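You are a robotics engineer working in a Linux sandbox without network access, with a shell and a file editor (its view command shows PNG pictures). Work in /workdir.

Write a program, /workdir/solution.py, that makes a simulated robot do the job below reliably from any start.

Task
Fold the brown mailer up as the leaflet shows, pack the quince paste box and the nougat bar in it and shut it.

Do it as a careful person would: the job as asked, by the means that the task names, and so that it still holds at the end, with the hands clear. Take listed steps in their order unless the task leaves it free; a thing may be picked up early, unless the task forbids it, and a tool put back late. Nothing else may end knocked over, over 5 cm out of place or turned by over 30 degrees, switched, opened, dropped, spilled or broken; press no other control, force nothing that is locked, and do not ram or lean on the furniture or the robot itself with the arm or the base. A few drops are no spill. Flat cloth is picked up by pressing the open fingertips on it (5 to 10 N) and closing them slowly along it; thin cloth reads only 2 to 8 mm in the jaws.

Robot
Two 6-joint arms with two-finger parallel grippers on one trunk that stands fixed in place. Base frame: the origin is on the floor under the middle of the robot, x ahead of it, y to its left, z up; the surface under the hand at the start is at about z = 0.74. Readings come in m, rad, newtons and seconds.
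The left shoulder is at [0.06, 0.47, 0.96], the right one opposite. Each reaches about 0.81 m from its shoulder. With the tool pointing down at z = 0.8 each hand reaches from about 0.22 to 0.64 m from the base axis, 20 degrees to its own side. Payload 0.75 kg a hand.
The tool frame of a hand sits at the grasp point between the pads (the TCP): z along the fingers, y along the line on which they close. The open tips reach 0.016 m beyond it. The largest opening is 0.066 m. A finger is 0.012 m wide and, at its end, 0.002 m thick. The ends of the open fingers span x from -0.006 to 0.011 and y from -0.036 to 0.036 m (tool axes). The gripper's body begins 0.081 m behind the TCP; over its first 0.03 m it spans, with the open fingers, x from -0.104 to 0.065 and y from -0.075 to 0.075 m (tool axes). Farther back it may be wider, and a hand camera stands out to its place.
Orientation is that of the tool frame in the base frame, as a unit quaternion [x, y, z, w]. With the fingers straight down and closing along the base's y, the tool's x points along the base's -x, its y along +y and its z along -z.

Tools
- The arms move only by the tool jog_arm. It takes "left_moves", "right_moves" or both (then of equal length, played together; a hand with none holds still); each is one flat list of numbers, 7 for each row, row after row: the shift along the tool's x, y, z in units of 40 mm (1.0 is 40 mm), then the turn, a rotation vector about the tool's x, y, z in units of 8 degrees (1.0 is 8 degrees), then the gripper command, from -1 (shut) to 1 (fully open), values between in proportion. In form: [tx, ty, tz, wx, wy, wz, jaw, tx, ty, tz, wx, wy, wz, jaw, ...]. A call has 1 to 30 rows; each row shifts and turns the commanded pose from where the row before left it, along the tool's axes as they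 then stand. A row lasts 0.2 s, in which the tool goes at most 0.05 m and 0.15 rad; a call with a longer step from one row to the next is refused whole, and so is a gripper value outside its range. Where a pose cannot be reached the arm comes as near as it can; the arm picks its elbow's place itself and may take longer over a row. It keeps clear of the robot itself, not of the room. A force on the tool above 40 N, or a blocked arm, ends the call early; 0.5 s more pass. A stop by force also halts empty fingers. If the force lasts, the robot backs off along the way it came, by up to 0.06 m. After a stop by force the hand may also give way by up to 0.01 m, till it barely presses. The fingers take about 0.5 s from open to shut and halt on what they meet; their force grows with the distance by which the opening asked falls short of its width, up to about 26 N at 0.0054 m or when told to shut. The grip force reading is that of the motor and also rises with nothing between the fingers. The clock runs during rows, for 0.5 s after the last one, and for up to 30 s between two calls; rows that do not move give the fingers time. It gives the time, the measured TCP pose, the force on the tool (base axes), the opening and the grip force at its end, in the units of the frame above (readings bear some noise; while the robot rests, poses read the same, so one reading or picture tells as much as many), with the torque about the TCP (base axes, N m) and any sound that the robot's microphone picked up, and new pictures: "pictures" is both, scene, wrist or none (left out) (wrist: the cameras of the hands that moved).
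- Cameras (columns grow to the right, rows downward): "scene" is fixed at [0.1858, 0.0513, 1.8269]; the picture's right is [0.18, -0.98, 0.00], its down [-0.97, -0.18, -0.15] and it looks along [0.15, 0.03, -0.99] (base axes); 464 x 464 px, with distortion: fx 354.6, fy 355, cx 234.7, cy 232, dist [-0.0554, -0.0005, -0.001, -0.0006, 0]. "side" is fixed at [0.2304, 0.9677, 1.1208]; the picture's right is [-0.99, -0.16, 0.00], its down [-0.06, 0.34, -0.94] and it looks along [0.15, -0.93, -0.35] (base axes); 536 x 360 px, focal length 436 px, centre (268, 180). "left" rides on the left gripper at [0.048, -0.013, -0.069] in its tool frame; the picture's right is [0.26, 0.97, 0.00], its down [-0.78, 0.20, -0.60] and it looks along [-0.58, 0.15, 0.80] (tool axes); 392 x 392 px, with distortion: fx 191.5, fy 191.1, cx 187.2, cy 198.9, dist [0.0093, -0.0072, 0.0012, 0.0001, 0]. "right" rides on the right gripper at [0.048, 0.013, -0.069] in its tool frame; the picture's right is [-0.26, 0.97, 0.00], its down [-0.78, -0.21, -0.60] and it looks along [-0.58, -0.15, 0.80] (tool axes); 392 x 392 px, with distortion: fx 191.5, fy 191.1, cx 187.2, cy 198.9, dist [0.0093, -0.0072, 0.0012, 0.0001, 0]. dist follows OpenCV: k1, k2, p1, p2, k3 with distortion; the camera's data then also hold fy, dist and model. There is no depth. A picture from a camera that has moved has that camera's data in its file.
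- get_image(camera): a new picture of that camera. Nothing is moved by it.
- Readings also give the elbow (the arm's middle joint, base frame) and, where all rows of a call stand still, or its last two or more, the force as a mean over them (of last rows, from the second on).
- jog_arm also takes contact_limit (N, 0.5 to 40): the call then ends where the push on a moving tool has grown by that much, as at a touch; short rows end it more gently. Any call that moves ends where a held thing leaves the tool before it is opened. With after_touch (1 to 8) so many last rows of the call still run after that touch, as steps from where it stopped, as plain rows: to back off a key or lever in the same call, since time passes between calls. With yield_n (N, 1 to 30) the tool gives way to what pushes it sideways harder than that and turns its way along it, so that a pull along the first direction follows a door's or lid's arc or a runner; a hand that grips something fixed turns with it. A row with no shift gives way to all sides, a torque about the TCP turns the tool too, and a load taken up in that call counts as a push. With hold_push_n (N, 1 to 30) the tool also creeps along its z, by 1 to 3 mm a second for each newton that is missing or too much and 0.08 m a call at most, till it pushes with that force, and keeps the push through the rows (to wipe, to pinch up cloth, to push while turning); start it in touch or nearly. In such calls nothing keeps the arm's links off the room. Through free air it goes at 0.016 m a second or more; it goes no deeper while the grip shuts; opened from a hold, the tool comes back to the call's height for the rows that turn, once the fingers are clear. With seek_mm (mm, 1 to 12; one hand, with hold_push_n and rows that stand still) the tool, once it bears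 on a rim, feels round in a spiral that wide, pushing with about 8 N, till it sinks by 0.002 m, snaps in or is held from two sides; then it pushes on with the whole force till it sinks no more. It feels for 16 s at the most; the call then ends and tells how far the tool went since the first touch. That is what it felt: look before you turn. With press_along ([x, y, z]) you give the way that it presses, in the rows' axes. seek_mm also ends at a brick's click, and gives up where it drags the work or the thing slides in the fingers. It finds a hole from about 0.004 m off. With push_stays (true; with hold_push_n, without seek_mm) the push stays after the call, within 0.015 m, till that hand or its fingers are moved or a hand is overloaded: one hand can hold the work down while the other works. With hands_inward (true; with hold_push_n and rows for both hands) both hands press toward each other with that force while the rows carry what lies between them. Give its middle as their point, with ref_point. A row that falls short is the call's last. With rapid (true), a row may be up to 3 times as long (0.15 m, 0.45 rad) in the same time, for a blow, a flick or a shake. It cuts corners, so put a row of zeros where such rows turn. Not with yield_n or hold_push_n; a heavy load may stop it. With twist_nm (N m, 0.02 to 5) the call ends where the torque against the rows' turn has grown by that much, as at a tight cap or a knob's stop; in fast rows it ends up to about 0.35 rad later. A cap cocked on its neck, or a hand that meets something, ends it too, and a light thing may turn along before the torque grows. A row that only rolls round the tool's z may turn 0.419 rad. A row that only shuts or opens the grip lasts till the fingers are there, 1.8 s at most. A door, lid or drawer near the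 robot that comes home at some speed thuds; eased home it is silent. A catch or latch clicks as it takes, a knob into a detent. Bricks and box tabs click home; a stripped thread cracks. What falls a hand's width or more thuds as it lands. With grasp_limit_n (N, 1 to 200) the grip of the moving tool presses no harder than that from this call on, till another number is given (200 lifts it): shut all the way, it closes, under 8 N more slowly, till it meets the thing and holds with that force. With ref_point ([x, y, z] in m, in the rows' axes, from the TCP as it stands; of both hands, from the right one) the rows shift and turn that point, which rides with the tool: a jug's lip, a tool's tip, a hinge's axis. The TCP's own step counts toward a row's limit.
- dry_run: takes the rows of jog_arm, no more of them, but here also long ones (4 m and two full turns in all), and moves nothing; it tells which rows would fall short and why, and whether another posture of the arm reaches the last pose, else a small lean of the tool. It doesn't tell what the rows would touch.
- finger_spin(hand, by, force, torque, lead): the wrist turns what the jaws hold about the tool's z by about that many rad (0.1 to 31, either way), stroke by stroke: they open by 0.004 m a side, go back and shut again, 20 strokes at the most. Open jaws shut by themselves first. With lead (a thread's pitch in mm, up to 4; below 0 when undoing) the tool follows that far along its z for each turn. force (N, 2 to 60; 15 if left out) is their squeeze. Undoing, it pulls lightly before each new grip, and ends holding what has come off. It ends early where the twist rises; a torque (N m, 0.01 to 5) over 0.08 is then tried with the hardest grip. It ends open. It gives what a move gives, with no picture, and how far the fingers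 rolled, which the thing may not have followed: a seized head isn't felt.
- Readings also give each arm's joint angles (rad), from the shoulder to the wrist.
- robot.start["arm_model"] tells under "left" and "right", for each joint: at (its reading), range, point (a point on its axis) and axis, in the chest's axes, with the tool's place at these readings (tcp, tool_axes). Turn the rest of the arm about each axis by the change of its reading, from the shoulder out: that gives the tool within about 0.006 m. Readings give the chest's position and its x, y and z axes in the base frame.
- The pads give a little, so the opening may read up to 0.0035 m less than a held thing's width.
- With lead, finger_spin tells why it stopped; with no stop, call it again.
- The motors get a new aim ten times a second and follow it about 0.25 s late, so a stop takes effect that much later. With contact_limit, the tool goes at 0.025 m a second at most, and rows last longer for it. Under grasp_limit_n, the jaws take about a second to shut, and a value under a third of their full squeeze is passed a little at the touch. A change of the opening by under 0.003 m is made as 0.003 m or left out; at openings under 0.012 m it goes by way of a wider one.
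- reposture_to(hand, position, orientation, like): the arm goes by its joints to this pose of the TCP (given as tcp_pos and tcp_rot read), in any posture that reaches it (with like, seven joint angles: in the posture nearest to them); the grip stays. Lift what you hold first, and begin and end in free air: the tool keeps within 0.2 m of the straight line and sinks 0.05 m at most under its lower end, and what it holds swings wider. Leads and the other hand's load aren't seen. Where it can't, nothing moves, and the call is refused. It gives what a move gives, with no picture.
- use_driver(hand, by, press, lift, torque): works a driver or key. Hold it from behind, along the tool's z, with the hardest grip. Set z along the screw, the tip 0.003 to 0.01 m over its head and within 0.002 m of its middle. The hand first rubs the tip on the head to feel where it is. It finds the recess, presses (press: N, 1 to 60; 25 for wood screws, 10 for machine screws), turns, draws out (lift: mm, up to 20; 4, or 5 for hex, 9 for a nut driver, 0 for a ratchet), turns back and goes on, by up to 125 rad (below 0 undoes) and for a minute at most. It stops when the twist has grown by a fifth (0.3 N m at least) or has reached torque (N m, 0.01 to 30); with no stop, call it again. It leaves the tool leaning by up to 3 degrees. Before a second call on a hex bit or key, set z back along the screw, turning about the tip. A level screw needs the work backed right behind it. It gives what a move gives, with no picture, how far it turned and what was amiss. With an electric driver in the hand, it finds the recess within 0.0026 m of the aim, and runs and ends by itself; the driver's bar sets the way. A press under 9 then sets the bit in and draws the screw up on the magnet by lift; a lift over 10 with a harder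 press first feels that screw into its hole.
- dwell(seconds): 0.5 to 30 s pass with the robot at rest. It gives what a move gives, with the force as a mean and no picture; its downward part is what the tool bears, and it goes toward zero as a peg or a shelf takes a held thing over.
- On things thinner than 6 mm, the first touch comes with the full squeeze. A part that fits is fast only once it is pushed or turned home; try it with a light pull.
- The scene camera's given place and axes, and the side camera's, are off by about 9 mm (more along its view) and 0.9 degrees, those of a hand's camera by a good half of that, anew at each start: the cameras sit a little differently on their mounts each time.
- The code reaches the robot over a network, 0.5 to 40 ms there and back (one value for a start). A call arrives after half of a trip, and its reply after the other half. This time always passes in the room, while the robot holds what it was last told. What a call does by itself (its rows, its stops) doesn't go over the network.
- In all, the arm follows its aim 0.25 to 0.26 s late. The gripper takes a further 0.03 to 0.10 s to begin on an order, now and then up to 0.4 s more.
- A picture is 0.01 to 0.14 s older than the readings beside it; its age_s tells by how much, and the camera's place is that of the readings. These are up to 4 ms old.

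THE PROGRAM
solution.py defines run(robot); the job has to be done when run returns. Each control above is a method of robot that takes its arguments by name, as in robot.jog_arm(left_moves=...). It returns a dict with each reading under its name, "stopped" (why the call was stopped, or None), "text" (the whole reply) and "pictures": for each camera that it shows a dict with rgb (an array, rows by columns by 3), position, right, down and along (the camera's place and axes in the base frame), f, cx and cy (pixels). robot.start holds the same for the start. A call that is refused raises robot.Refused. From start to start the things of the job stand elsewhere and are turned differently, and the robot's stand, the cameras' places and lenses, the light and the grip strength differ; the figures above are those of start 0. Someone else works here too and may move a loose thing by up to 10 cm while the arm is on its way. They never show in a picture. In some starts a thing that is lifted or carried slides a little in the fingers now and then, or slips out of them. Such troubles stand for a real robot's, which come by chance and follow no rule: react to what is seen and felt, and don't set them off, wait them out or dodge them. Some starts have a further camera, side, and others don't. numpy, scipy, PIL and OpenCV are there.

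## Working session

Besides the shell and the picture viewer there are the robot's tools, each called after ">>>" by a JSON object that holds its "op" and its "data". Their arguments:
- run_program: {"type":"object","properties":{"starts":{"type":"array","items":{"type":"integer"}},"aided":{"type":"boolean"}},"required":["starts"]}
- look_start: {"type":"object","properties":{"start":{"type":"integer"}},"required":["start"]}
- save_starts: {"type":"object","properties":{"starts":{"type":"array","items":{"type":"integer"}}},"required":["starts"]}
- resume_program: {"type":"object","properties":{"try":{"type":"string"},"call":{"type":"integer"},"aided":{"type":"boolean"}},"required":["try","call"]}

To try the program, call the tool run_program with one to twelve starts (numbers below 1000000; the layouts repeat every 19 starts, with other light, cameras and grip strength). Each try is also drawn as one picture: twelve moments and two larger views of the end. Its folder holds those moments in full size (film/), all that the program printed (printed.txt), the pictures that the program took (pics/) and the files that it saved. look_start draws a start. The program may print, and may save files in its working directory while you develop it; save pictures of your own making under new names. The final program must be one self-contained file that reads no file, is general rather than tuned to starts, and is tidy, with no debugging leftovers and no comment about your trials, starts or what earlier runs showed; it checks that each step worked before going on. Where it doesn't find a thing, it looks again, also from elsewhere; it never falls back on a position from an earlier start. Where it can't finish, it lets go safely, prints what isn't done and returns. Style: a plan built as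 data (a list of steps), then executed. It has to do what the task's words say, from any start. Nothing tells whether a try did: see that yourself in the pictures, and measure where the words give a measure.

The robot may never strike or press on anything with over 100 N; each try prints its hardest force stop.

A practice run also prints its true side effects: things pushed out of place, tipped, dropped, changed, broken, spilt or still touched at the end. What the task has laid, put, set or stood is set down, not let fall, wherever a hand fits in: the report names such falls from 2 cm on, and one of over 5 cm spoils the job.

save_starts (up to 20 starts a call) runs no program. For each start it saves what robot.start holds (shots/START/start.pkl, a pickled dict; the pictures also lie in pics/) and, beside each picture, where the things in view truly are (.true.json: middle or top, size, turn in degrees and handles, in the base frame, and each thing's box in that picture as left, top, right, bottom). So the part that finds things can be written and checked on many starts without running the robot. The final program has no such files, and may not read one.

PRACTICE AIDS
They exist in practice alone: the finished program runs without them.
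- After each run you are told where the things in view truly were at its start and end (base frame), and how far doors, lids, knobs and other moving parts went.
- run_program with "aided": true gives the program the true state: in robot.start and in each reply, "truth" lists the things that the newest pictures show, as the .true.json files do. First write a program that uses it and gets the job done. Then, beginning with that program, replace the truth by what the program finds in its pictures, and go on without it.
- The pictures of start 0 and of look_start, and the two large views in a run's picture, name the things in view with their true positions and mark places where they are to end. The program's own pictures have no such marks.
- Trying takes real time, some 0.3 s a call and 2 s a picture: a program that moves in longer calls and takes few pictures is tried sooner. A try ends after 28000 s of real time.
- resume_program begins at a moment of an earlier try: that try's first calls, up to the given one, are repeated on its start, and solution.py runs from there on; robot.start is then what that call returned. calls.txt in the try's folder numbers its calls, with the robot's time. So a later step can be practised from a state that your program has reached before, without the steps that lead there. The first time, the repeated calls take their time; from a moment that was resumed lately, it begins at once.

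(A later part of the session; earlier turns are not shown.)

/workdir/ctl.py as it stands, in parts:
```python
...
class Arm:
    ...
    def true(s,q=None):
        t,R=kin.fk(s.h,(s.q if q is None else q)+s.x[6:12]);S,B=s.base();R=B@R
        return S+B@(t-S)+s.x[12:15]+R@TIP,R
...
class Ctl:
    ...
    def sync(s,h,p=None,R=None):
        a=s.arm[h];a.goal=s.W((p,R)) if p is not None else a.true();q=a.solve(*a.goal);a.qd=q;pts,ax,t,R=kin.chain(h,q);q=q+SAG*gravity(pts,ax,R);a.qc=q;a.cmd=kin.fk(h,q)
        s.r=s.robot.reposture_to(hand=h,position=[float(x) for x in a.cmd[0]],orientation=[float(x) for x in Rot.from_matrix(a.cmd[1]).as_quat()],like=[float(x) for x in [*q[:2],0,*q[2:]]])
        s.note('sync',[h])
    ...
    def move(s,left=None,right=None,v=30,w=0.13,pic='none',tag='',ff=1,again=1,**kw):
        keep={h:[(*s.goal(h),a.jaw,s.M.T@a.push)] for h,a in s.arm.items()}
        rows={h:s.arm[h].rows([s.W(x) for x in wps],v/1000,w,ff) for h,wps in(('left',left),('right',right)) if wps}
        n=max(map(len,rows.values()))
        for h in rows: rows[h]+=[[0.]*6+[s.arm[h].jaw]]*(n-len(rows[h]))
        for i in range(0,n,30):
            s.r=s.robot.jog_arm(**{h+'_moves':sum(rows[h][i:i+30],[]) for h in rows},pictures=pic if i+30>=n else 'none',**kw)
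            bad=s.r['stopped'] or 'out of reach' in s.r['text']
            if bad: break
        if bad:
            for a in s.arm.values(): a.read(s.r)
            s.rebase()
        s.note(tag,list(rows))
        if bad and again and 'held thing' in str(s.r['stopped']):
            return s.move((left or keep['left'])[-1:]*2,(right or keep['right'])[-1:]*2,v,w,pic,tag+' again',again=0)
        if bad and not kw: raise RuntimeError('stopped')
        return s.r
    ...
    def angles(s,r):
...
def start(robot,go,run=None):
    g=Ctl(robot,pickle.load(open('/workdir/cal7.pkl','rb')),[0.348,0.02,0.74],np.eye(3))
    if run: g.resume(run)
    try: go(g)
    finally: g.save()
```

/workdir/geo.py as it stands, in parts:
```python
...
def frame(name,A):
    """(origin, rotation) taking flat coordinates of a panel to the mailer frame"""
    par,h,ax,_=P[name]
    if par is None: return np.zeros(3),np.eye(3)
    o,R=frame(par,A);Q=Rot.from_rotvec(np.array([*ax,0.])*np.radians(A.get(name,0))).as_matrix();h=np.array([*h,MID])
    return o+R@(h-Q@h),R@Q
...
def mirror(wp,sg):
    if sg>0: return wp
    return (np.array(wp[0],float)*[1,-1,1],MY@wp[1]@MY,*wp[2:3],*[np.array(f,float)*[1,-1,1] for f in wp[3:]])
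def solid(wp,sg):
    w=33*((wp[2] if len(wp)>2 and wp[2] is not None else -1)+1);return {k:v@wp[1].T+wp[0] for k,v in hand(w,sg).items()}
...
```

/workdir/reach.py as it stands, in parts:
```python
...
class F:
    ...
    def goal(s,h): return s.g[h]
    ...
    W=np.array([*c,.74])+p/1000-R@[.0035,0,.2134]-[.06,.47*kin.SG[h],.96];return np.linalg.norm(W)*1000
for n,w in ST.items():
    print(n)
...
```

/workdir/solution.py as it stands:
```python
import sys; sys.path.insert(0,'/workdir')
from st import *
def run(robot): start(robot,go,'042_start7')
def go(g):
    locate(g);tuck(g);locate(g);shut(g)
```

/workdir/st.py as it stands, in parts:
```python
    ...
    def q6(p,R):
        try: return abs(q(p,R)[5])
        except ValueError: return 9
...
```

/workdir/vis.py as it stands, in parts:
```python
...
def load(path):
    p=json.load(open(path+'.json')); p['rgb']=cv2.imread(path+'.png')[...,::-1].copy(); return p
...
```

View /workdir/v/a.png

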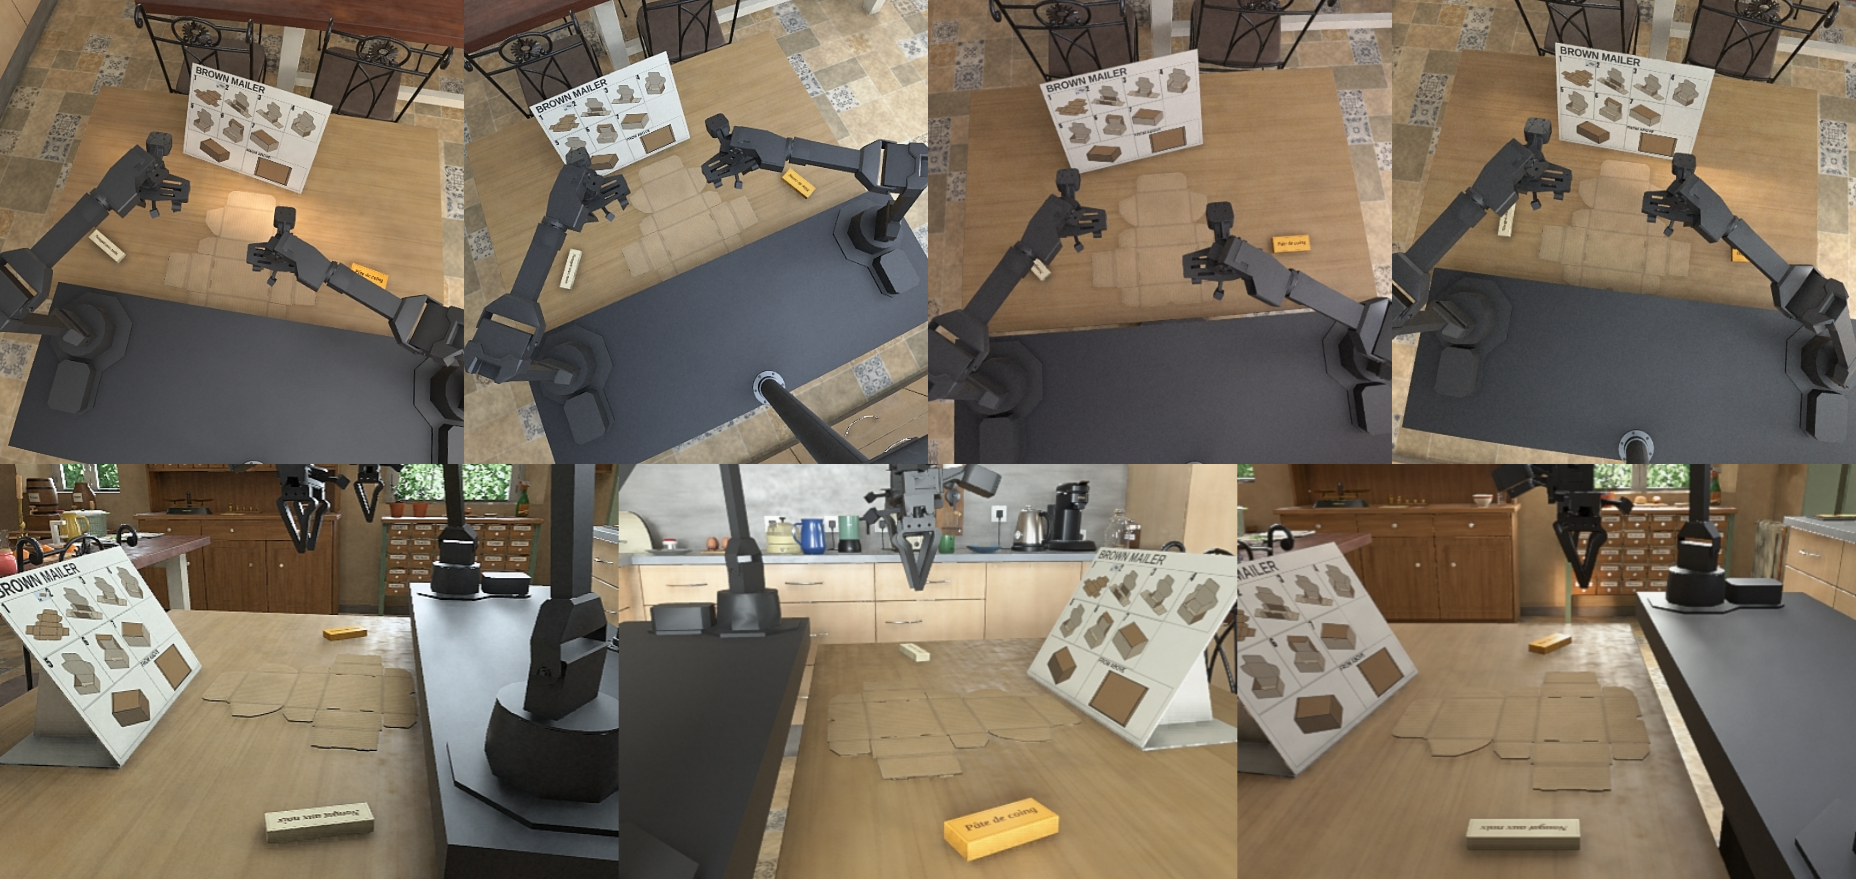

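```bash
cd /workdir && f(){ sed -E "s/ e\[[^]]*\]//g; s/ F\[[^]]*\]//g; s/ t0//" runs/$1_start7/out.txt | grep -E "$2" | cut -c1-150; }; f 034 "ear off|push|square| off|open" | head -12; echo; f 041 "lift 60| off|roll \(90, 98|sq |w[0-9]+ z|press|up |open|fold|y30|click" ; echo; cat runs/041_start7/solution.py | tail -8;  python - <<'E'
import pickle,kin,numpy as np
from scipy.spatial.transform import Rotation as Rot
w=0
for i in range(19):
    s=pickle.load(open(f'shots/{i}/start.pkl','rb'))
    for h in kin.SG:
        p,R=kin.fk(h,kin.q6(s[h+'_joint angles']));w=max(w,np.linalg.norm(p-s[h+'_tcp_pos']))
        P=s['pictures'][h];Rt=Rot.from_quat(s[h+'_tcp_rot']).as_matrix()
        if i in(0,5,11): print(h,np.round(Rt.T@(np.array(P['position'])-s[h+'_tcp_pos'])*1000,1),P['f'],P['cx'],s[h+'_tcp_pos'])
print(w,[k for k in s if k not in('pictures','arm_model')])
E
```

```text
239 resumed after ear off L[0, 173, 58] R[34, -49, 3] | M[34, -4, 0] y1 BW=82 FW=84 LBE=-44 LFE=79 RBE=78 RFE=78
261 ear off L[31, 177, 57] | M[0, 0, 0] y1 BW=81 FW=84 LBE=79 LFE=79 LLW=10 RBE=78 RFE=78
273 push L[-36, 46, 51] | M[0, 1, 0] y1 BW=81 FW=89 L=-49 LBE=79 LFE=79 RBE=78 RFE=78
274 off L[-49, 45, 141] | M[0, 1, 0] y1 BW=81 FW=89 L=-49 LBE=79 LFE=79 RBE=78 RFE=78
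284 square L[100, 71, 110] | M[0, 1, 0] y1 BW=92 FW=89 L=-46 LBE=79 LLW=6 RBE=78 RFE=78
286 open L[101, 170, 112] | M[0, 1, 0] y1 BW=92 FW=89 L=-46 LBE=79 LFE=79 LLW=10 RBE=78 RFE=78
302 off L[0, 215, 72] | M[0, 1, 0] y1 BW=92 FW=89 L=-46 LBE=79 LIW=24 LWT=1 RBE=78 RFE=78
330 open L[0, 88, 112] | M[0, 1, 0] y1 BW=84 FW=84 LBE=81 LFE=82 LIW=71 LLW=10 LOW=51 LWT=28 RBE=78 RFE=78

434 resumed after w25 z12 L[28, 42, 2] R[35, -85, 13] STOP stopped in row 2 (right hand): the held thing left the tool; the commanded pose is now the 
436 w22 z12 R[1, -83, 13] | M[0, 0, 0] y2 BW=88 FW=88 L=-46 LFE=90 LIW=89 LLW=10 LWT=91 RIW=79 ROW=89 RWT=87
438 w19 z12 R[1, -85, 13] STOP stopped in row 2 (right hand): the held thing left the tool; the commanded pose is now the measured  | M[0, -1, 0] y2 B
439 w19 z12 again L[0, 45, 2] R[1, -85, 13] | M[0, -1, 0] y2 BW=88 FW=88 L=-46 LFE=90 LIW=89 LLW=10 LWT=91 RIW=91 ROW=89 RWT=78
440 w16 z12 R[1, -89, 12] STOP stopped in row 2 (right hand): the held thing left the tool; the commanded pose is now the measured  | M[1, -1, 0] y2 B
441 w16 z12 again L[0, 44, 2] R[-3, -88, 7] | M[1, -1, 0] y2 BW=87 FW=87 L=-46 LFE=90 LIW=89 LLW=10 LWT=91 RIW=99 ROW=90 RWT=80
442 w12 z12 R[-1, -90, 9] heard: click, click | M[1, -1, 0] y2 BW=89 FW=89 L=-46 LFE=90 LIW=89 LLW=10 LWT=90 RIW=99 ROW=90 RWT=80
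444 w9 z12 R[-2, -90, 9] | M[1, -1, 0] y2 BW=89 FW=89 L=-46 LFE=90 LIW=89 LLW=10 LWT=90 RIW=100 ROW=90 RWT=81
446 open R[0, -90, 107] | M[1, -1, 0] y2 BW=89 FW=89 L=-46 LFE=90 LIW=89 LLW=10 LWT=90 RFE=90 RIW=98 ROW=90 RWT=81
452 press R[-2, -88, 65] | M[1, -1, 0] y2 BW=89 FW=89 L=-46 LFE=90 LIW=89 LLW=10 LWT=90 RIW=89 ROW=90 RWT=90
454 up R[-1, -88, 127] | M[1, -1, 0] y2 BW=89 FW=89 L=-46 LFE=90 LIW=89 LLW=10 LWT=90 RIW=89 ROW=90 RWT=90
477 fold L[85, 80, 124] | M[-1, 1, 0] y2 BW=90 FW=89 L=-48 LIW=89 LLW=91 LOW=90 LWT=90 RIW=89 ROW=90 RWT=90
490 open L[78, 130, 174] | M[-1, 1, 0] y2 BW=90 FW=89 L=-49 LIW=89 LLW=52 LOW=90 LWT=90 RBE=90 RIW=89 ROW=90 RWT=90
503 y30 w42 L[93, 29, 119] | M[-1, 0, 0] y2 BW=90 FW=89 L=-49 LIW=89 LLW=130 LWT=90 RBE=90 RIW=89 ROW=90 RWT=90
504 y30 w34 L[95, 28, 116] | M[-2, 1, 0] y2 BW=90 FW=89 L=-50 LIW=89 LLW=145 LWT=90 RBE=90 RIW=89 ROW=90 RWT=90
505 y30 w27 L[95, 27, 115] | M[-2, 1, 0] y2 BW=90 FW=90 L=-48 LIW=89 LLW=153 LWT=90 RBE=90 RIW=89 ROW=90 RWT=90
519 off L[86, 166, 128] | M[-2, 1, 0] y3 BW=91 FW=90 L=-46 LIW=89 LLW=92 LOW=90 LWT=90 RBE=90 RIW=89 ROW=90 RWT=90

    mv([([0,88,110],R,.8),([0,88,75],R,.8)],tag='over',pic='wrist')
    mv([([0,88,66],R,.8,[0,0,-F]) for F in(0,8,16,22,22,22,10,0)],v=4,tag='press')
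    mv([([0,88,130],R,.8)],tag='up',pic='wrist')
    unhold(g,o,130)
    g.move(left=[([-20,250,170],g.goal('left')[1],1)],right=[([-20,-200,170],g.goal('right')[1],1)],pic='both');g.look('side')
    locate(g)
    wing(g,1)
    locate(g)
left [ 48.1 -12.9 -69.4] 191.5 187.2 [0.3611, 0.212, 1.0452]
right [ 48.1  13.2 -69.4] 191.5 187.2 [0.2834, -0.0629, 1.0702]
left [ 47.6 -11.8 -69.4] 191.5 187.2 [0.344, 0.0815, 0.9777]
right [ 47.7  12.3 -69.8] 191.5 187.2 [0.3579, -0.2169, 1.0395]
left [ 47.8 -12.2 -69.3] 191.5 187.2 [0.3502, 0.3087, 1.0667]
right [ 47.4  12.4 -69.5] 191.5 187.2 [0.2889, 0.0116, 0.9453]
0.0010111774771423734 ['stopped', 'text', 'clock', 'left_tcp_pos', 'left_tcp_rot', 'left_contact_force', 'left_ft_torque', 'left_grip_width', 'left_grasp_force', 'left_joint angles', 'left_elbow', 'right_tcp_pos', 'right_tcp_rot', 'right_contact_force', 'right_ft_torque', 'right_grip_width', 'right_grasp_force', 'right_joint angles', 'right_elbow', 'chest position', 'chest axes']
```

```bash
mkdir -p /workdir/src && cd /workdir/src && cat > p1.py <<'E'
"""Fold the brown mailer, pack the quince paste box and the nougat bar in it and shut it.

The job is the list PLAN at the end of this file. Each step has an action and a test. After every
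action the cameras measure the mailer's place and the angles of its creases, and the step is
repeated if its test fails.

Lengths are in mm, forces in N, joint angles in rad and all other angles in degrees. The mailer's
frame has its origin on the table under the middle of its floor, with x toward the lid. Actions
are written for the left side and mirrored for the right.
"""
from collections import namedtuple

import cv2
import numpy as np
from scipy.ndimage import map_coordinates
from scipy.optimize import least_squares
from scipy.spatial.transform import Rotation


class Trouble(Exception):
    """An action could not be carried through."""


# ---------------------------------------------------------------------------------------------
# Geometry

X, Y, Z = np.eye(3)
TABLE = 740.0

# A waypoint: the point between the fingertips, the tool's axes, the opening of the jaws (None
# keeps it) and the force that the fingertips are to exert.
Way = namedtuple('Way', 'point axes gap force', defaults=(None, (0, 0, 0)))


def vec(*values):
    return np.array(values, float)


def turn(axis, degrees):
    return cv2.Rodrigues(np.radians(degrees) * np.asarray(axis, float))[0]


def rotvec(matrix):
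    return Rotation.from_matrix(matrix).as_rotvec()


def slope(direction, degrees):
    """The level unit vector `direction`, raised by an angle."""
    return direction * np.cos(np.radians(degrees)) + Z * np.sin(np.radians(degrees))


def lean(azimuth, tilt, roll):
    """Tool axes: fingers down, rolled about the vertical, then tilted to point toward azimuth."""
    return turn(turn(Z, azimuth) @ -Y, tilt) @ turn(Z, roll) @ np.diag([-1.0, 1, -1])


def facing(outward, tilt, finger=1):
    """Tool axes that close along `outward`, tilted inward, with that finger on the outside."""
    z, y = -slope(outward, 90 - tilt), finger * slope(outward, -tilt)
    return np.c_[np.cross(y, z), y, z]


def by_finger(point, axes, finger, gap, force=(0, 0, 0)):
    """The waypoint that puts the tip of one finger (+1 or -1 along the tool's y) at a point."""
    return Way(point - axes[:, 1] * finger * gap / 2, axes, gap, force)


# ---------------------------------------------------------------------------------------------
# The arms

SIDES = {'left': 1, 'right': -1}
OPEN = 66.0


class Arm:
    """One arm: its kinematics, its measured errors, and the commands that offset its softness."""

    LIMITS = np.array([[-3.054, -1.815, 0.035, -3.054, -1.833, -3.054],
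                       [3.054, 1.222, 3.107, 3.054, 2.199, 3.054]])
    UPPER, FORE, HAND = vec(59.55, 0, 300), 300.0, 199.7
    TIP = vec(3.5, 0, 13.7)
    STIFFNESS = vec(185, 280, 240, 100, 120, 60)
    SAG = np.radians([0, -0.181, -0.116, -0.5, -0.3, 0])
    FRICTION = np.radians([0.17, 0.45, 0.52, 0.22, 0.285, 0.22])
    LOADED_FRICTION = np.radians([0, 0.103, 0, 0, 0, 0])
    # Spread of the errors: camera place and turn, joint offsets, base place and turn.
    ERROR_SPREAD = np.r_[[4] * 3, [0.01] * 3, [0.03] * 6, [6] * 3, [0.01] * 3]

    def __init__(self, name, reply):
        self.name, self.side = name, SIDES[name]
        self.shoulder = vec(60, 470 * self.side, 960)
        self.errors = np.zeros(18)
        self.read(reply)
        place, axes = camera_pose(reply['pictures'][name])
        _, _, tcp, tool = self.chain(self.joints)
        self.mount = (place - tcp) @ tool, tool.T @ axes
        self.gap = OPEN
        self.trend = np.zeros(6)
        self.stay()

    def read(self, reply):
        tcp = 1000 * np.array(reply[self.name + '_tcp_pos'])
        self.joints = self.inverse(tcp, Rotation.from_quat(reply[self.name + '_tcp_rot']).as_matrix())
        if self.joints is None:
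            self.joints = np.delete(reply[self.name + '_joint angles'], 2)
        self.width = 1000 * reply[self.name + '_grip_width']

    def chain(self, q):
        """Points and axes of the joints, the TCP and the tool's axes at joint angles q."""
        spin, q = -self.side * Z, np.degrees(q)
        base = turn(spin, q[0])
        upper = base @ turn(Y, q[1])
        fore = upper @ turn(Y, q[2])
        rolled = fore @ turn(spin, q[3])
        hand = rolled @ turn(Y, q[4])
        elbow = self.shoulder + upper @ self.UPPER
        wrist = elbow + fore[:, 2] * self.FORE
        points = np.repeat([self.shoulder, elbow, wrist], 2, axis=0)
        axes = np.array([spin, base[:, 1], base[:, 1], fore @ spin, rolled[:, 1], hand @ spin])
        return points, axes, wrist + hand[:, 2] * self.HAND, hand @ turn(spin, q[5])

    def inverse(self, tcp, tool):
        wrist = tcp - tool[:, 2] * self.HAND - self.shoulder
        a, b, d = np.linalg.norm(self.UPPER), self.FORE, np.linalg.norm(wrist)
        if d >= a + b:
            return None
        heading, tilt = np.arctan2(wrist[1], wrist[0]), np.arccos(wrist[2] / d)
        upper = tilt - np.arccos((a * a + d * d - b * b) / (2 * a * d)) - np.arcsin(self.UPPER[0] / a)
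        fore = tilt + np.arccos((b * b + d * d - a * a) / (2 * b * d))
        rest = (turn(Z, np.degrees(heading)) @ turn(Y, np.degrees(fore))).T @ tool
        return vec(-self.side * heading, upper, fore - upper,
                   -self.side * np.arctan2(rest[1, 2], rest[0, 2]), np.arccos(np.clip(rest[2, 2], -1, 1)),
                   -self.side * np.arctan2(rest[2, 1], -rest[2, 0]))

    def true_tool(self, q, errors):
        _, _, tcp, tool = self.chain(q + errors[6:12])
        foot, twist = self.shoulder - 160 * Z, cv2.Rodrigues(errors[15:])[0]
        return foot + twist @ (tcp - foot) + errors[12:15], twist @ tool

    def camera(self, q, errors):
        tcp, tool = self.true_tool(q, errors)
        return tcp + tool @ (self.mount[0] + errors[:3]), tool @ cv2.Rodrigues(errors[3:6])[0] @ self.mount[1]

    def fingertips(self, q):
        tcp, tool = self.true_tool(q, self.errors)
        return tcp + tool @ self.TIP, tool

    def solve(self, point, axes):
        """The joint readings at which the fingertips truly have this pose."""
        foot, twist = self.shoulder - 160 * Z, cv2.Rodrigues(self.errors[15:])[0]
        q = self.inverse(foot + (point - axes @ self.TIP - self.errors[12:15] - foot) @ twist, twist.T @ axes)
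        if q is not None:
            q = q - self.errors[6:12]
            if (q > self.LIMITS[0] + 0.01).all() and (q < self.LIMITS[1] - 0.01).all():
                return q
        raise Trouble(f'the {self.name} hand cannot reach its place')

    def command_for(self, q, force, trend):
        """The TCP command that holds joint angles q against weight, friction and a force."""
        points, axes, tcp, tool = self.chain(q)
        masses = ((7.84, points[0:4].mean(0), 2), (7.84, points[2:6].mean(0), 4),
                  (8.82, points[4] + tool @ vec(-10, 0, 90), 6))
        weight = np.zeros(6)
        for newtons, centre, joints in masses:
            weight[:joints] -= newtons * np.cross(axes, centre - points)[:joints, 2] / 1000
        load = np.cross(axes, tcp + tool @ self.TIP - points) @ force / 1000
        friction = trend * (self.FRICTION + self.LOADED_FRICTION * abs(weight))
        return self.chain(q + self.SAG * weight + friction + load / self.STIFFNESS)[2:]

    def stay(self):
        """Take the place where the arm has come to rest as its goal."""
        self.aim, self.force = self.joints, np.zeros(3)
        self.goal = self.fingertips(self.joints)
        self.command = self.command_for(self.joints, self.force, 0)

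    def rows(self, ways, step, sweep):
        """Rows for jog_arm that lead through the waypoints, at most step and sweep per row."""
        plan, (point, axes), force, gap = [], self.goal, self.force, self.gap
        for way in ways:
            shift, spin = way.point - point, rotvec(axes.T @ way.axes)
            count = max(1, int(np.ceil(max(np.linalg.norm(shift) / step,
                                           np.degrees(np.linalg.norm(spin)) / sweep) - 1e-6)))
            gap = gap if way.gap is None else way.gap
            for part in np.arange(1, count + 1) / count:
                q = self.solve(point + shift * part, axes @ cv2.Rodrigues(spin * part)[0])
                plan.append((q, force + (way.force - force) * part, gap))
            point, axes, force = way.point, way.axes, way.force
        self.goal, self.force, self.gap = (point, axes), force, gap
        rows = []
        for q, force, gap in plan:
            self.trend = np.clip(self.trend + np.degrees(q - self.aim) / 0.1, -1, 1)
            (start, tool), self.aim = self.command, q
            self.command = self.command_for(q, force, self.trend)
            shift, spin = self.command[0] - start, rotvec(tool.T @ self.command[1])
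            count = max(1, int(np.ceil(max(np.linalg.norm(shift) / 49, np.linalg.norm(spin) / 0.148))))
            for _ in range(count):
                rows.append([*(shift @ tool / count / 40), *(np.degrees(spin) / count / 8), 2 * gap / OPEN - 1])
                tool = tool @ cv2.Rodrigues(spin / count)[0]
        return rows

    def route(self, ways):
        """Waypoints in straight lines, with the wrist's joints turning evenly on the way."""
        route, point, start = [], self.goal[0], self.aim
        for way in ways:
            end = self.solve(way.point, way.axes)
            count = 1 + int(max(np.linalg.norm(way.point - point) / 34, abs(end - start).max() / 0.11))
            for part in np.arange(1, count + 1) / count:
                axes = self.fingertips(start + (end - start) * part)[1]
                route.append(way._replace(point=point + (way.point - point) * part, axes=axes))
            point, start = way.point, end
        return route


class Arms:
    """Both arms, moved through waypoints in the base frame."""

    def __init__(self, robot):
        self.robot = robot
        self.arm = {side: Arm(name, robot.start) for name, side in SIDES.items()}
        self.heard = ''

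    def call(self, tool, **arguments):
        try:
            reply = getattr(self.robot, tool)(**arguments)
        except self.robot.Refused as refusal:
            raise Trouble(f'{tool} was refused: {refusal}') from None
        for arm in self.arm.values():
            arm.read(reply)
        self.heard += str(reply.get('heard') or '')
        return reply

    def move(self, ways, step=30, sweep=7.5, resume=True, **options):
        """Lead each arm in `ways` through its waypoints. A held card that snaps away in the
        fingers ends the call; with resume, both arms then go on to their goals."""
        rows = {}
        try:
            for arm in ways:
                rows[arm] = arm.rows(ways[arm], step, sweep)
        except Trouble:
            self.stay()
            raise
        goals = {arm: [Way(*arm.goal, arm.gap, arm.force)] * 2 for arm in self.arm.values()}
        count = max(map(len, rows.values()))
        for arm in rows:
            rows[arm] += [[0] * 6 + rows[arm][-1][6:]] * (count - len(rows[arm]))
        for first in range(0, count, 30):
            moves = {arm.name + '_moves': np.ravel(rows[arm][first:first + 30]).tolist() for arm in rows}
            reply = self.call('jog_arm', pictures='none', **moves, **options)
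            if reply['stopped'] or 'out of reach' in reply['text']:
                self.stay()
                if resume and 'held thing' in str(reply['stopped']):
                    return self.move(goals, step, sweep, resume=False)
                raise Trouble(reply['stopped'] or 'a hand fell short of its place')

    def travel(self, ways):
        self.move({arm: arm.route(ways[arm]) for arm in ways}, step=45, sweep=10)

    def stay(self):
        for arm in self.arm.values():
            arm.stay()

    def settle(self, arm):
        """Send the command as a whole pose, so that the robot's and this program's agree."""
        tcp, tool = arm.command
        self.call('reposture_to', hand=arm.name, position=(tcp / 1000).tolist(),
                  orientation=Rotation.from_matrix(tool).as_quat().tolist(),
                  like=np.insert(arm.aim, 2, 0).tolist())

    def wait(self, seconds):
        self.call('dwell', seconds=seconds)

    def view(self, arm):
        picture = self.robot.get_image(camera=arm.name)['pictures'][arm.name]
        return View(picture, arm.camera(arm.joints, arm.errors))


E
cd /workdir && python - <<'E'
import pickle
L=pickle.load(open('runs/044_start7/log.pkl','rb'))
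for t,r,c in L:
    if c is None: print([k for k in r],r['text'][:300]);break
print([ (k,r[k]) for t,r,c in pickle.load(open('runs/041_start7/log.pkl','rb')) for k in r if k=='heard'][:3])
print([r['stopped'] for t,r,c in pickle.load(open('runs/041_start7/log.pkl','rb')) if r.get('stopped')][:2])
E
```

```text
['stopped', 'text', 'taken', 'truth', 'pictures'] taken
[('heard', 'click, click')]
['stopped in row 2 (right hand): the held thing left the tool; the commanded pose is now the measured one', 'stopped in row 2 (right hand): the held thing left the tool; the commanded pose is now the measured one']
```

```bash
cd /workdir/src && cat > p2.py <<'E'
# ---------------------------------------------------------------------------------------------
# The mailer

CARD = 3.0

# A panel hangs on its parent by a crease through `pivot` along `axis`. Its outline runs
# anticlockwise in the flat blank; `free` lists the sides of the outline that are cut edges.
Panel = namedtuple('Panel', 'parent pivot axis outline free')


def box_outline(x0, x1, y0, y1):
    return [(x0, y0), (x1, y0), (x1, y1), (x0, y1)]


def make_panels():
    ear = [(59, 90), (116.3, 90), (114.5, 115.2), (100.8, 140.3), (63, 140.3), (59.2, 136.2)]
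    wing = [(122, 82), (220.8, 82), (202.5, 134.4), (167, 134.4), (152.2, 124.7), (137.3, 112.7),
            (128.5, 102.6), (123.3, 92)]
    tuck = [(229, -76.2), (266, -76), (276.5, -72), (281.5, -66.3), (284, -59), (284, 59), (281.5, 66.3),
            (276.5, 72), (266, 76), (229, 76.2)]
    panels = {
        'floor': Panel(None, None, None, box_outline(-56.5, 56.5, -93.1, 93.1), []),
        'front': Panel('floor', -56.5 * X, Y, box_outline(-117.8, -56.5, -90, 90), [3]),
        'back': Panel('floor', 56.5 * X, -Y, box_outline(56.5, 119.8, -90, 90), []),
        'lid': Panel('back', 119.8 * X, -Y, box_outline(119.8, 229, -82, 82), []),
        'tuck': Panel('lid', 229 * X, -Y, tuck, range(9))}
    for side in (1, -1):
        for name, parent, y, outline, flip, free in (
                ('front ear', 'front', 90, ear, -1, range(1, 6)),
                ('back ear', 'back', 90, ear, 1, range(1, 6)),
                ('wing', 'lid', 82, wing, 1, range(1, 8)),
                ('outer', 'floor', 93.1, box_outline(-57.3, 57.3, 93.1, 156.1), 1, [1, 3]),
                ('top', ('outer', side), 156.1, box_outline(-54, 54, 156.1, 163), 1, []),
                ('inner', ('top', side), 163, [(-53.3, 163), (53.3, 163), (50.5, 221.6), (-50.5, 221.6)], 1,
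                 [1, 2, 3])):
            outline = [(flip * a, side * b) for a, b in outline]
            if flip * side < 0:
                outline, free = outline[:1] + outline[:0:-1], [len(outline) - 1 - i for i in free]
            panels[name, side] = Panel(parent, side * y * Y, side * X, outline, free)
    return panels


PANELS = make_panels()
SLOTS = [box_outline(x0, x0 + 23, y0, y0 + 4.2)[::-1] for x0 in (-41, 18) for y0 in (83.1, -87.3)]


def panel_frame(name, angles):
    """Origin and axes that take a panel from the flat blank to its place at these crease angles."""
    panel = PANELS[name]
    if panel.parent is None:
        return np.zeros(3), np.eye(3)
    origin, axes = panel_frame(panel.parent, angles)
    fold, pivot = turn(panel.axis, angles.get(name, 0)), panel.pivot + Z * CARD / 2
    return origin + axes @ (pivot - fold @ pivot), axes @ fold


def on_panel(name, angles, point, axes=np.eye(3)):
    origin, frame = panel_frame(name, angles)
    return origin + frame @ point, frame @ axes


def floor_frame(pose):
    """Origin and axes of the mailer's frame for a pose (x, y, yaw)."""
    return vec(pose[0], pose[1], TABLE), turn(Z, pose[2])


def side_samples(outline, sides, spacing):
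    """Points along some sides of a flat outline, with the outward normal at each."""
    points, normals = [np.zeros((0, 3))], [np.zeros((0, 3))]
    for i in sides:
        start, end = vec(*outline[i], 0), vec(*outline[(i + 1) % len(outline)], 0)
        length = np.linalg.norm(end - start)
        if length > 5:
            count, along = max(1, int((length - 2) / spacing)), (end - start) / length
            points.append(start + np.outer(1 + (np.arange(count) + 0.5) / count * (length - 2), along))
            normals.append(np.tile(np.cross(along, Z), (count, 1)))
    return np.vstack(points), np.vstack(normals)


def blank_edges():
    """Points on the cut edges of the flat blank's upper face, with their outward normals."""
    parts = [side_samples(panel.outline, panel.free, 4) for panel in PANELS.values()]
    parts += [side_samples(slot, range(4), 4) for slot in SLOTS]
    points, normals = map(np.vstack, zip(*parts))
    notch = (points[:, 0] < -117) & (abs(points[:, 1]) < 12)
    tabs = (abs(points[:, 1]) > 221) & (abs(abs(points[:, 0]) - 29.5) < 12)
    return points[~(notch | tabs)] + Z * CARD, normals[~(notch | tabs)]


BLANK_POINTS, BLANK_NORMALS = blank_edges()


# ---------------------------------------------------------------------------------------------
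# Pictures

def camera_pose(picture):
    left, _, right = np.linalg.svd(np.c_[picture['right'], picture['down'], picture['along']])
    return 1000 * np.array(picture['position'], float), left @ right


def nudged(pose, change):
    return pose[0] + change[:3], cv2.Rodrigues(np.array(change[3:], float))[0] @ pose[1]


class View:
    """A picture with its camera's lens and pose."""

    def __init__(self, picture, pose=None):
        self.pose = pose or camera_pose(picture)
        self.focal = vec(picture['f'], picture.get('fy', picture['f']))
        self.centre = vec(picture['cx'], picture['cy'])
        self.distortion = vec(*picture.get('dist', [0] * 5))
        self.rgb = np.asarray(picture['rgb'], np.float32)
        # Card and wood differ most in blue. Both are warm in colour, unlike the robot.
        self.shade = cv2.GaussianBlur(np.log(self.rgb @ np.float32([0.1, 0.3, 0.6]) + 8), (0, 0), 0.6)
        red, _, blue = cv2.split(cv2.GaussianBlur(self.rgb, (0, 0), 1.0))
        warm = ((red - blue) / (red + 10) > 0.14) & (red > 25)
        self.warm = cv2.erode(warm.astype(np.float32), np.ones((3, 3), np.uint8))

    def project(self, points, pose=None):
        origin, axes = pose or self.pose
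        local = (points - origin) @ axes
        x, y = np.moveaxis(local[..., :2] / np.maximum(local[..., 2:], 0.1), -1, 0)
        k1, k2, p1, p2, k3 = self.distortion
        r = np.minimum(x * x + y * y, 3.0)
        scale = 1 + r * (k1 + r * (k2 + r * k3))
        return self.centre + self.focal * np.stack([x * scale + 2 * p1 * x * y + p2 * (r + 2 * x * x),
                                                    y * scale + 2 * p2 * x * y + p1 * (r + 2 * y * y)], -1)

    def inside(self, pixels):
        return ((pixels > 3) & (pixels < np.array(self.shade.shape[::-1]) - 4)).all(-1)

    def plan(self, image, corner, size, grain, height):
        """The image as a map of a level plane: rows along x and columns along y from a corner."""
        points = np.stack([*np.mgrid[:size[0], :size[1]] * grain, np.full(size, height)], -1) + [*corner, TABLE]
        return cv2.remap(image, self.project(points).astype(np.float32), None, cv2.INTER_LINEAR)

    def steps(self, points, tangents, normals, reach, pose=None):
        """Across each edge point, how much brighter the inner side is at offsets up to reach.
        Returns the pixels, their outward normals, the offsets and the steps."""
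        pixels = self.project(points, pose)
        along = self.project(points + tangents, pose) - pixels
        along /= np.linalg.norm(along, axis=1)[:, None] + 1e-9
        across = along[:, ::-1] * [-1, 1]
        across *= np.sign(((self.project(points + normals, pose) - pixels) * across).sum(1))[:, None]
        offsets = np.arange(-reach - 1, reach + 1.01, 0.5)
        line = pixels[:, None] + across[:, None] * offsets[:, None]
        profile = np.mean([pick(self.shade, line + k * along[:, None]) for k in (-1, 0, 1)], 0)
        return pixels, across, offsets[1:-1], profile[:, :-2] - profile[:, 2:]


def pick(image, pixels):
    return map_coordinates(image, [pixels[..., 1], pixels[..., 0]], order=1, mode='nearest')


def strongest(offsets, steps):
    """Offset and height of the clearest step near the middle of each row."""
    rows = np.arange(len(steps))
    merit = (np.minimum(steps, 0.12) + 0.05 * steps) * np.exp(-0.5 * (offsets / offsets[-2]) ** 2)
    best = 1 + merit[:, 1:-1].argmax(1)
    for _ in range(2):
        best = best + (steps[rows, best + 1] > steps[rows, best]) - (steps[rows, best - 1] > steps[rows, best])
        best = np.clip(best, 1, len(offsets) - 2)
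    before, peak, after = (steps[rows, best + k] for k in (-1, 0, 1))
    part = np.clip(0.5 * (before - after) / np.minimum(before - 2 * peak + after, -1e-6), -1, 1)
    return offsets[best] + 0.5 * part, peak


def match_blank(view, guess, reach, scales):
    """Slide the flat blank's outline over a map of the table. Returns its best pose and scale."""
    grain, low, size = 2.0, vec(-170, -290), np.array([260, 290])
    corner, whole = guess[:2] + low - reach, tuple(size + 2 * int(reach / grain))
    shade = cv2.GaussianBlur(view.plan(view.shade, corner, whole, grain, CARD), (0, 0), 1.2)
    usable = cv2.erode(view.plan(view.warm, corner, whole, grain, CARD), np.ones((5, 5), np.uint8)) > 0.9
    fall = (-np.clip(np.dstack(np.gradient(shade)), -0.025, 0.025) * usable[..., None]).astype(np.float32)
    best = -1, None, None
    for yaw in guess[2] + np.arange(-12, 12.1, 1.5):
        for scale in scales:
            template = np.zeros((*size, 2), np.float32)
            cells = np.round(((BLANK_POINTS @ turn(Z, yaw).T)[:, :2] * scale - low) / grain).astype(int)
            template[tuple(np.clip(cells, 0, size - 1).T)] = (BLANK_NORMALS @ turn(Z, yaw).T)[:, :2]
            _, score, _, cell = cv2.minMaxLoc(cv2.matchTemplate(fall, template, cv2.TM_CCORR))
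            if score > best[0]:
                best = score, vec(*(guess[:2] - reach + grain * np.array(cell[::-1])), yaw), scale
    return best[1:]


Sighting = namedtuple('Sighting', 'camera weight')


def sight_blank(view, pose, reach, scales):
    """Where the camera must have been for the flat blank to lie at `pose`, and how well each
    direction of that is known; None if the blank is not seen clearly."""
    origin, axes = floor_frame(pose)
    points, normals = BLANK_POINTS @ axes.T + origin, BLANK_NORMALS @ axes.T
    seen, scale = match_blank(view, pose, reach, scales)
    pixels = view.project((BLANK_POINTS * [scale, scale, 1]) @ turn(Z, seen[2]).T + floor_frame(seen)[0])
    keep = view.inside(pixels)
    if keep.sum() < 60:
        return None
    camera = nudged(view.pose, least_squares(
        lambda change: np.ravel(view.project(points[keep], nudged(view.pose, change)) - pixels[keep]),
        np.zeros(6), x_scale='jac').x)
    for reach in (10, 7, 5, 4, 3, 2, 2) if len(scales) > 1 else (3, 2, 2):
        pixels, across, offsets, steps = view.steps(points, np.cross(normals, Z), normals, reach, camera)
        offset, height = strongest(offsets, steps)
        pixels = pixels + across * offset[:, None]
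        clear = view.inside(pixels) & (pick(view.warm, pixels - 2.5 * across) + pick(view.warm, pixels + 5 * across) > 1.9)
        keep = clear & (height > 0.02)
        if keep.sum() < 40:
            return None

        def misfit(change):
            miss = view.project(points[keep], nudged(camera, change)) - pixels[keep]
            return np.r_[(miss * across[keep]).sum(1), change[:3] * 0.03, change[3:] * 5]

        result = least_squares(misfit, np.zeros(6), loss='cauchy', f_scale=reach / 4, x_scale='jac')
        camera = nudged(camera, result.x)
    if (abs(result.fun[:-6]) < 0.8).sum() < 0.65 * clear.sum():
        return None
    slopes = result.jac[:-6]
    return Sighting(camera, np.linalg.cholesky(slopes.T @ slopes * 20 / len(slopes) + 1e-9 * np.eye(6)).T)


def fit_errors(arms, sightings, guess):
    """The arms' errors and the blank's pose that best explain the sightings (arm, joints, sighting),
    which were made with the blank assumed at `guess`."""
    origin, axes = floor_frame(guess)

    def unpack(values):
        errors = {arm: values[18 * i:18 * i + 18] * Arm.ERROR_SPREAD for i, arm in enumerate(arms)}
        return errors, guess + values[-3:] * [20, 20, 2]

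    def misfit(values):
        errors, pose = unpack(values)
        new_origin, new_axes = floor_frame(pose)
        back, misses = axes @ new_axes.T, [0.5 * values]
        for arm, joints, (camera, weight) in sightings:
            place, frame = arm.camera(joints, errors[arm])
            twist = cv2.Rodrigues(back @ frame @ camera[1].T)[0].ravel()
            miss = weight @ np.r_[origin + back @ (place - new_origin) - camera[0], twist]
            misses.append(miss / (1 + miss @ miss / 100) ** 0.25)
        return np.concatenate(misses)

    result = least_squares(misfit, np.zeros(18 * len(arms) + 3), max_nfev=25)
    return (*unpack(result.x), np.linalg.norm(result.fun[len(result.x):].reshape(-1, 6), axis=1))


E
cd /workdir && cat > tv1.py <<'E'
exec(open('src/p1.py').read()+open('src/p2.py').read())
import pickle,json,glob,time
np.set_printoptions(precision=2,suppress=True,linewidth=170)
def truth(i):
    T={}
    for f in glob.glob(f'shots/{i}/pics/*.true.json'):
        for t in json.load(open(f))['things']: T[t['name']]=t
    return T
if __name__=='__main__':
  for i in range(19):
    s=pickle.load(open(f'shots/{i}/start.pkl','rb'));m=truth(i)['brown mailer'];p=vec(m['centre'][0]*1000,m['centre'][1]*1000,m['yaw']+90)
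    o=f'{i}'
    for c in('scene','left','right'):
        t=time.time();v=View(s['pictures'][c]);q,sc=match_blank(v,vec(330,20,0),200,[1] if c=='scene' else[.94,1,1.06])
        sg=sight_blank(v,q,20,[1] if c=='scene' else[.94,1,1.06])
        o+=f' | {c[0]} {(q-p).round(0)} {sg is not None}'
    print(o,round(time.time()-t,1))
E
python tv1.py
```

```text
0 | s [21. 11.  0.] True | l [ -1. -35.   2.] True | r [-7.  7. -1.] True 1.0
1 | s [-2.  3.  0.] True | l [ -6. -23.  -1.] False | r [-22.   9.   0.] True 1.3
2 | s [-8.  4.  0.] True | l [-6.  4.  0.] True | r [ -4. -12.   3.] True 1.3
3 | s [10. -5.  0.] True | l [ 8.  9. -1.] True | r [-8.  3. -2.] True 1.0
4 | s [ 0. -8. -2.] True | l [-34.  40.  -4.] True | r [ 4. -4. -2.] True 1.0
5 | s [11.  5.  0.] True | l [ 9.  3. -3.] True | r [15. -9.  0.] True 1.0
6 | s [28.  2.  0.] True | l [-12.  10.   2.] True | r [ 12. -20.   3.] True 1.1
7 | s [-10.   6.   0.] True | l [ 0. -2.  0.] True | r [2. 6. 0.] True 1.5
8 | s [ 16. -24.  -2.] True | l [ 10. -12.   2.] True | r [ 14. -16.   0.] True 1.5
9 | s [10. -2.  0.] True | l [ 20. -18.   4.] True | r [ 6.  8. -4.] True 1.1
10 | s [ -6. -15.   0.] True | l [ -8. -17.   2.] True | r [-2.  9.  0.] True 1.6
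11 | s [-10. -10.   0.] True | l [-28. -18.  -2.] True | r [ -8. -10.  -1.] True 1.4
12 | s [0. 6. 0.] True | l [-16.  -4.   0.] True | r [-2.  6. -3.] True 1.5
13 | s [-2. 10.  1.] True | l [  0. -12.   2.] True | r [ 16. -34.   1.] True 1.1
14 | s [  8. -12.   0.] True | l [10. 14.  0.] True | r [  2. -30.   2.] True 1.1
15 | s [-14.  34.  -2.] True | l [-4.  2.  3.] True | r [-6. -6.  2.] True 1.0
16 | s [6. 0. 0.] True | l [ -2. -18.  -2.] True | r [-2. 26. -2.] True 1.1
17 | s [-8.  9. -0.] True | l [-8. 35. -5.] True | r [ -4. -29.   2.] True 1.7
18 | s [10. 16.  0.] True | l [ -8. -18.   0.] True | r [12. -8.  0.] True 1.0
```

```bash
cd /workdir && cat > design.py <<'E'
exec(open('tv1.py').read().split("if __name__")[0])
import geo,reach,sys
L=pickle.load(open('runs/005_start7/log.pkl','rb'))
pics=[r['pictures']['left'] for t,r,c in L if t=='cal' and 'left' in r['pictures']]
mask=np.mean([View(p).warm for p in pics],0)>0.3
s=pickle.load(open('shots/7/start.pkl','rb'));A=Arm('left',s);V=View(pics[0]);SP=Arm.ERROR_SPREAD
def J(f):
    p0,R0=f(np.zeros(18));o=[]
    for i in range(18):
        e=np.zeros(18);e[i]=SP[i]*1e-3;p,R=f(e);o.append(np.r_[p-p0,rotvec(R@R0.T)]*1e3)
    return np.array(o).T
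def info(q,c):
    cam=A.camera(q,np.zeros(18));P=BLANK_POINTS+[*c,740];uv=V.project(P,cam);loc=(P-cam[0])@cam[1]
    k=V.inside(uv)&(loc[:,2]>30)&((cam[0][2]-743)/np.linalg.norm(P-cam[0],axis=1)>0.4);k&=pick(mask*1.,uv)>.9
    if k.sum()<110: return None
    P=P[k];N=BLANK_NORMALS[k];uv=uv[k];t=V.project(P+np.cross(N,Z),cam)-uv;t/=np.linalg.norm(t,axis=1)[:,None];n=t[:,::-1]*[-1,1]
    G=np.array([((V.project(P,nudged(cam,e*1e-4))-uv)*n).sum(1)*1e4 for e in np.eye(6)]).T
    C=np.linalg.inv(G.T@G/len(G)*20/.5**2)
    Jc=J(lambda e:A.camera(q,e));C+=Jc[:,6:12]@Jc[:,6:12].T*(np.radians(.08)/.03)**2
    return Jc.T@np.linalg.inv(C)@Jc
def tipf(q):
    def f(e): t,R=A.true_tool(q,e);return t+R@A.TIP,R
    return f
T=[]
for n,w in reach.ST.items():
    for h,t,p,R in w[::3]:
        if t=='sync': continue
        if h=='right': p,R=geo.mirror((p,R),-1)
        try: q=A.solve(p+[320 if n=='back1' else 375,20,740],R)
        except Trouble: continue
        T.append(J(tipf(q))[:3]*(1 if p[2]<70 else .6))
W=sum(j.T@j for j in T)/len(T)
rng=np.random.default_rng(0);C=[]
while len(C)<700:
    p=np.array([rng.integers(-4,18),rng.integers(6,27),rng.integers(6,15)])*10.;a=(rng.integers(-6,6)*30,rng.integers(0,14)*5,rng.integers(-14,9)*15);R=lean(*a)
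    H=np.vstack(list(geo.solid((p,R,1),1).values()))
    if H[:,1].min()<25 or H[:,2].min()<52 or (H[:,0]+330-594-H[:,2]).max()>-40 or ((H[:,0]+330<215)&(H[:,2]<130)).any(): continue
    try: qs=[A.solve(p+[330,y,740],R) for y in(-50,0,50)]
    except Trouble: continue
    if min(min((q-A.LIMITS[0]).min(),(A.LIMITS[1]-q).min()) for q in qs)<.2 or min(q[4] for q in qs)<.5 or min(q[2] for q in qs)<.65: continue
    I=[info(qs[1],c) for c in((330,0),(295,60),(350,-40),(350,60),(295,-40))]
    if any(i is None for i in I): continue
    C.append((p,a,sum(I)/5,qs[1]))
cost=lambda S:np.sqrt(np.trace(W@np.linalg.inv(np.eye(18)+sum(C[i][2] for i in S))))
for K in(5,6,8,10):
    S=[]
    for k in range(K): S.append(min(range(len(C)),key=lambda i:cost(S+[i]) if i not in S else 99))
    for it in range(2):
        for k in range(K): S[k]=min(range(len(C)),key=lambda i:cost(S[:k]+[i]+S[k+1:]) if i not in S[:k]+S[k+1:] else 99)
    print(K,cost(S).round(2))
    if K>=8:
        for i in sorted(S,key=lambda i:C[i][3][5]): print('  ',(*C[i][0].astype(int).tolist(),*map(int,C[i][1])),np.degrees(C[i][3]).round())
E
sed -i 's/^for n,w in ST.items():/for n,w in (ST.items() if __name__=="__main__" else []):/' reach.py; time python design.py
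```

```text
5 0.88
6 0.79
8 0.67
   (90, 170, 90, -180, 30, -165) [  33.   50.   58.   16.   98. -133.]
   (-20, 250, 140, -60, 55, 0) [ 22.  -6. 156. 119.  35. -88.]
   (-30, 130, 120, 0, 30, -180) [ 69.  15. 115. -40.  46. -83.]
   (100, 140, 100, -120, 65, -15) [ 19.  48.  80.  64.  82. -24.]
   (10, 220, 130, 30, 50, -90) [ 67.  19. 117. -56.  67.  12.]
   (-30, 60, 120, -150, 60, 60) [38. 46. 77. 54. 90. 81.]
   (0, 240, 130, -90, 65, -195) [  8.  16. 139.  86.  64. 103.]
   (10, 120, 80, 0, 30, 15) [ 63.  23. 110. -43.  41. 110.]
10 0.6
   (90, 170, 90, -180, 30, -165) [  33.   50.   58.   16.   98. -133.]
   (-20, 250, 140, -60, 55, 0) [ 22.  -6. 156. 119.  35. -88.]
   (-30, 130, 120, 0, 30, -180) [ 69.  15. 115. -40.  46. -83.]
   (110, 210, 90, 60, 30, -120) [ 48.  36.  85. -30.  71. -59.]
   (100, 140, 100, -120, 65, -15) [ 19.  48.  80.  64.  82. -24.]
   (100, 150, 100, 0, 55, -120) [ 59.  28. 114. -88.  45.  11.]
   (-30, 60, 120, -150, 60, 60) [38. 46. 77. 54. 90. 81.]
   (0, 240, 130, -90, 65, -195) [  8.  16. 139.  86.  64. 103.]
   (10, 120, 80, 0, 30, 15) [ 63.  23. 110. -43.  41. 110.]
   (120, 90, 70, -120, 15, 105) [ 38.  45.  68.  16.  66. 137.]
real	0m23.760s
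user	0m23.753s
sys	0m0.144s
```

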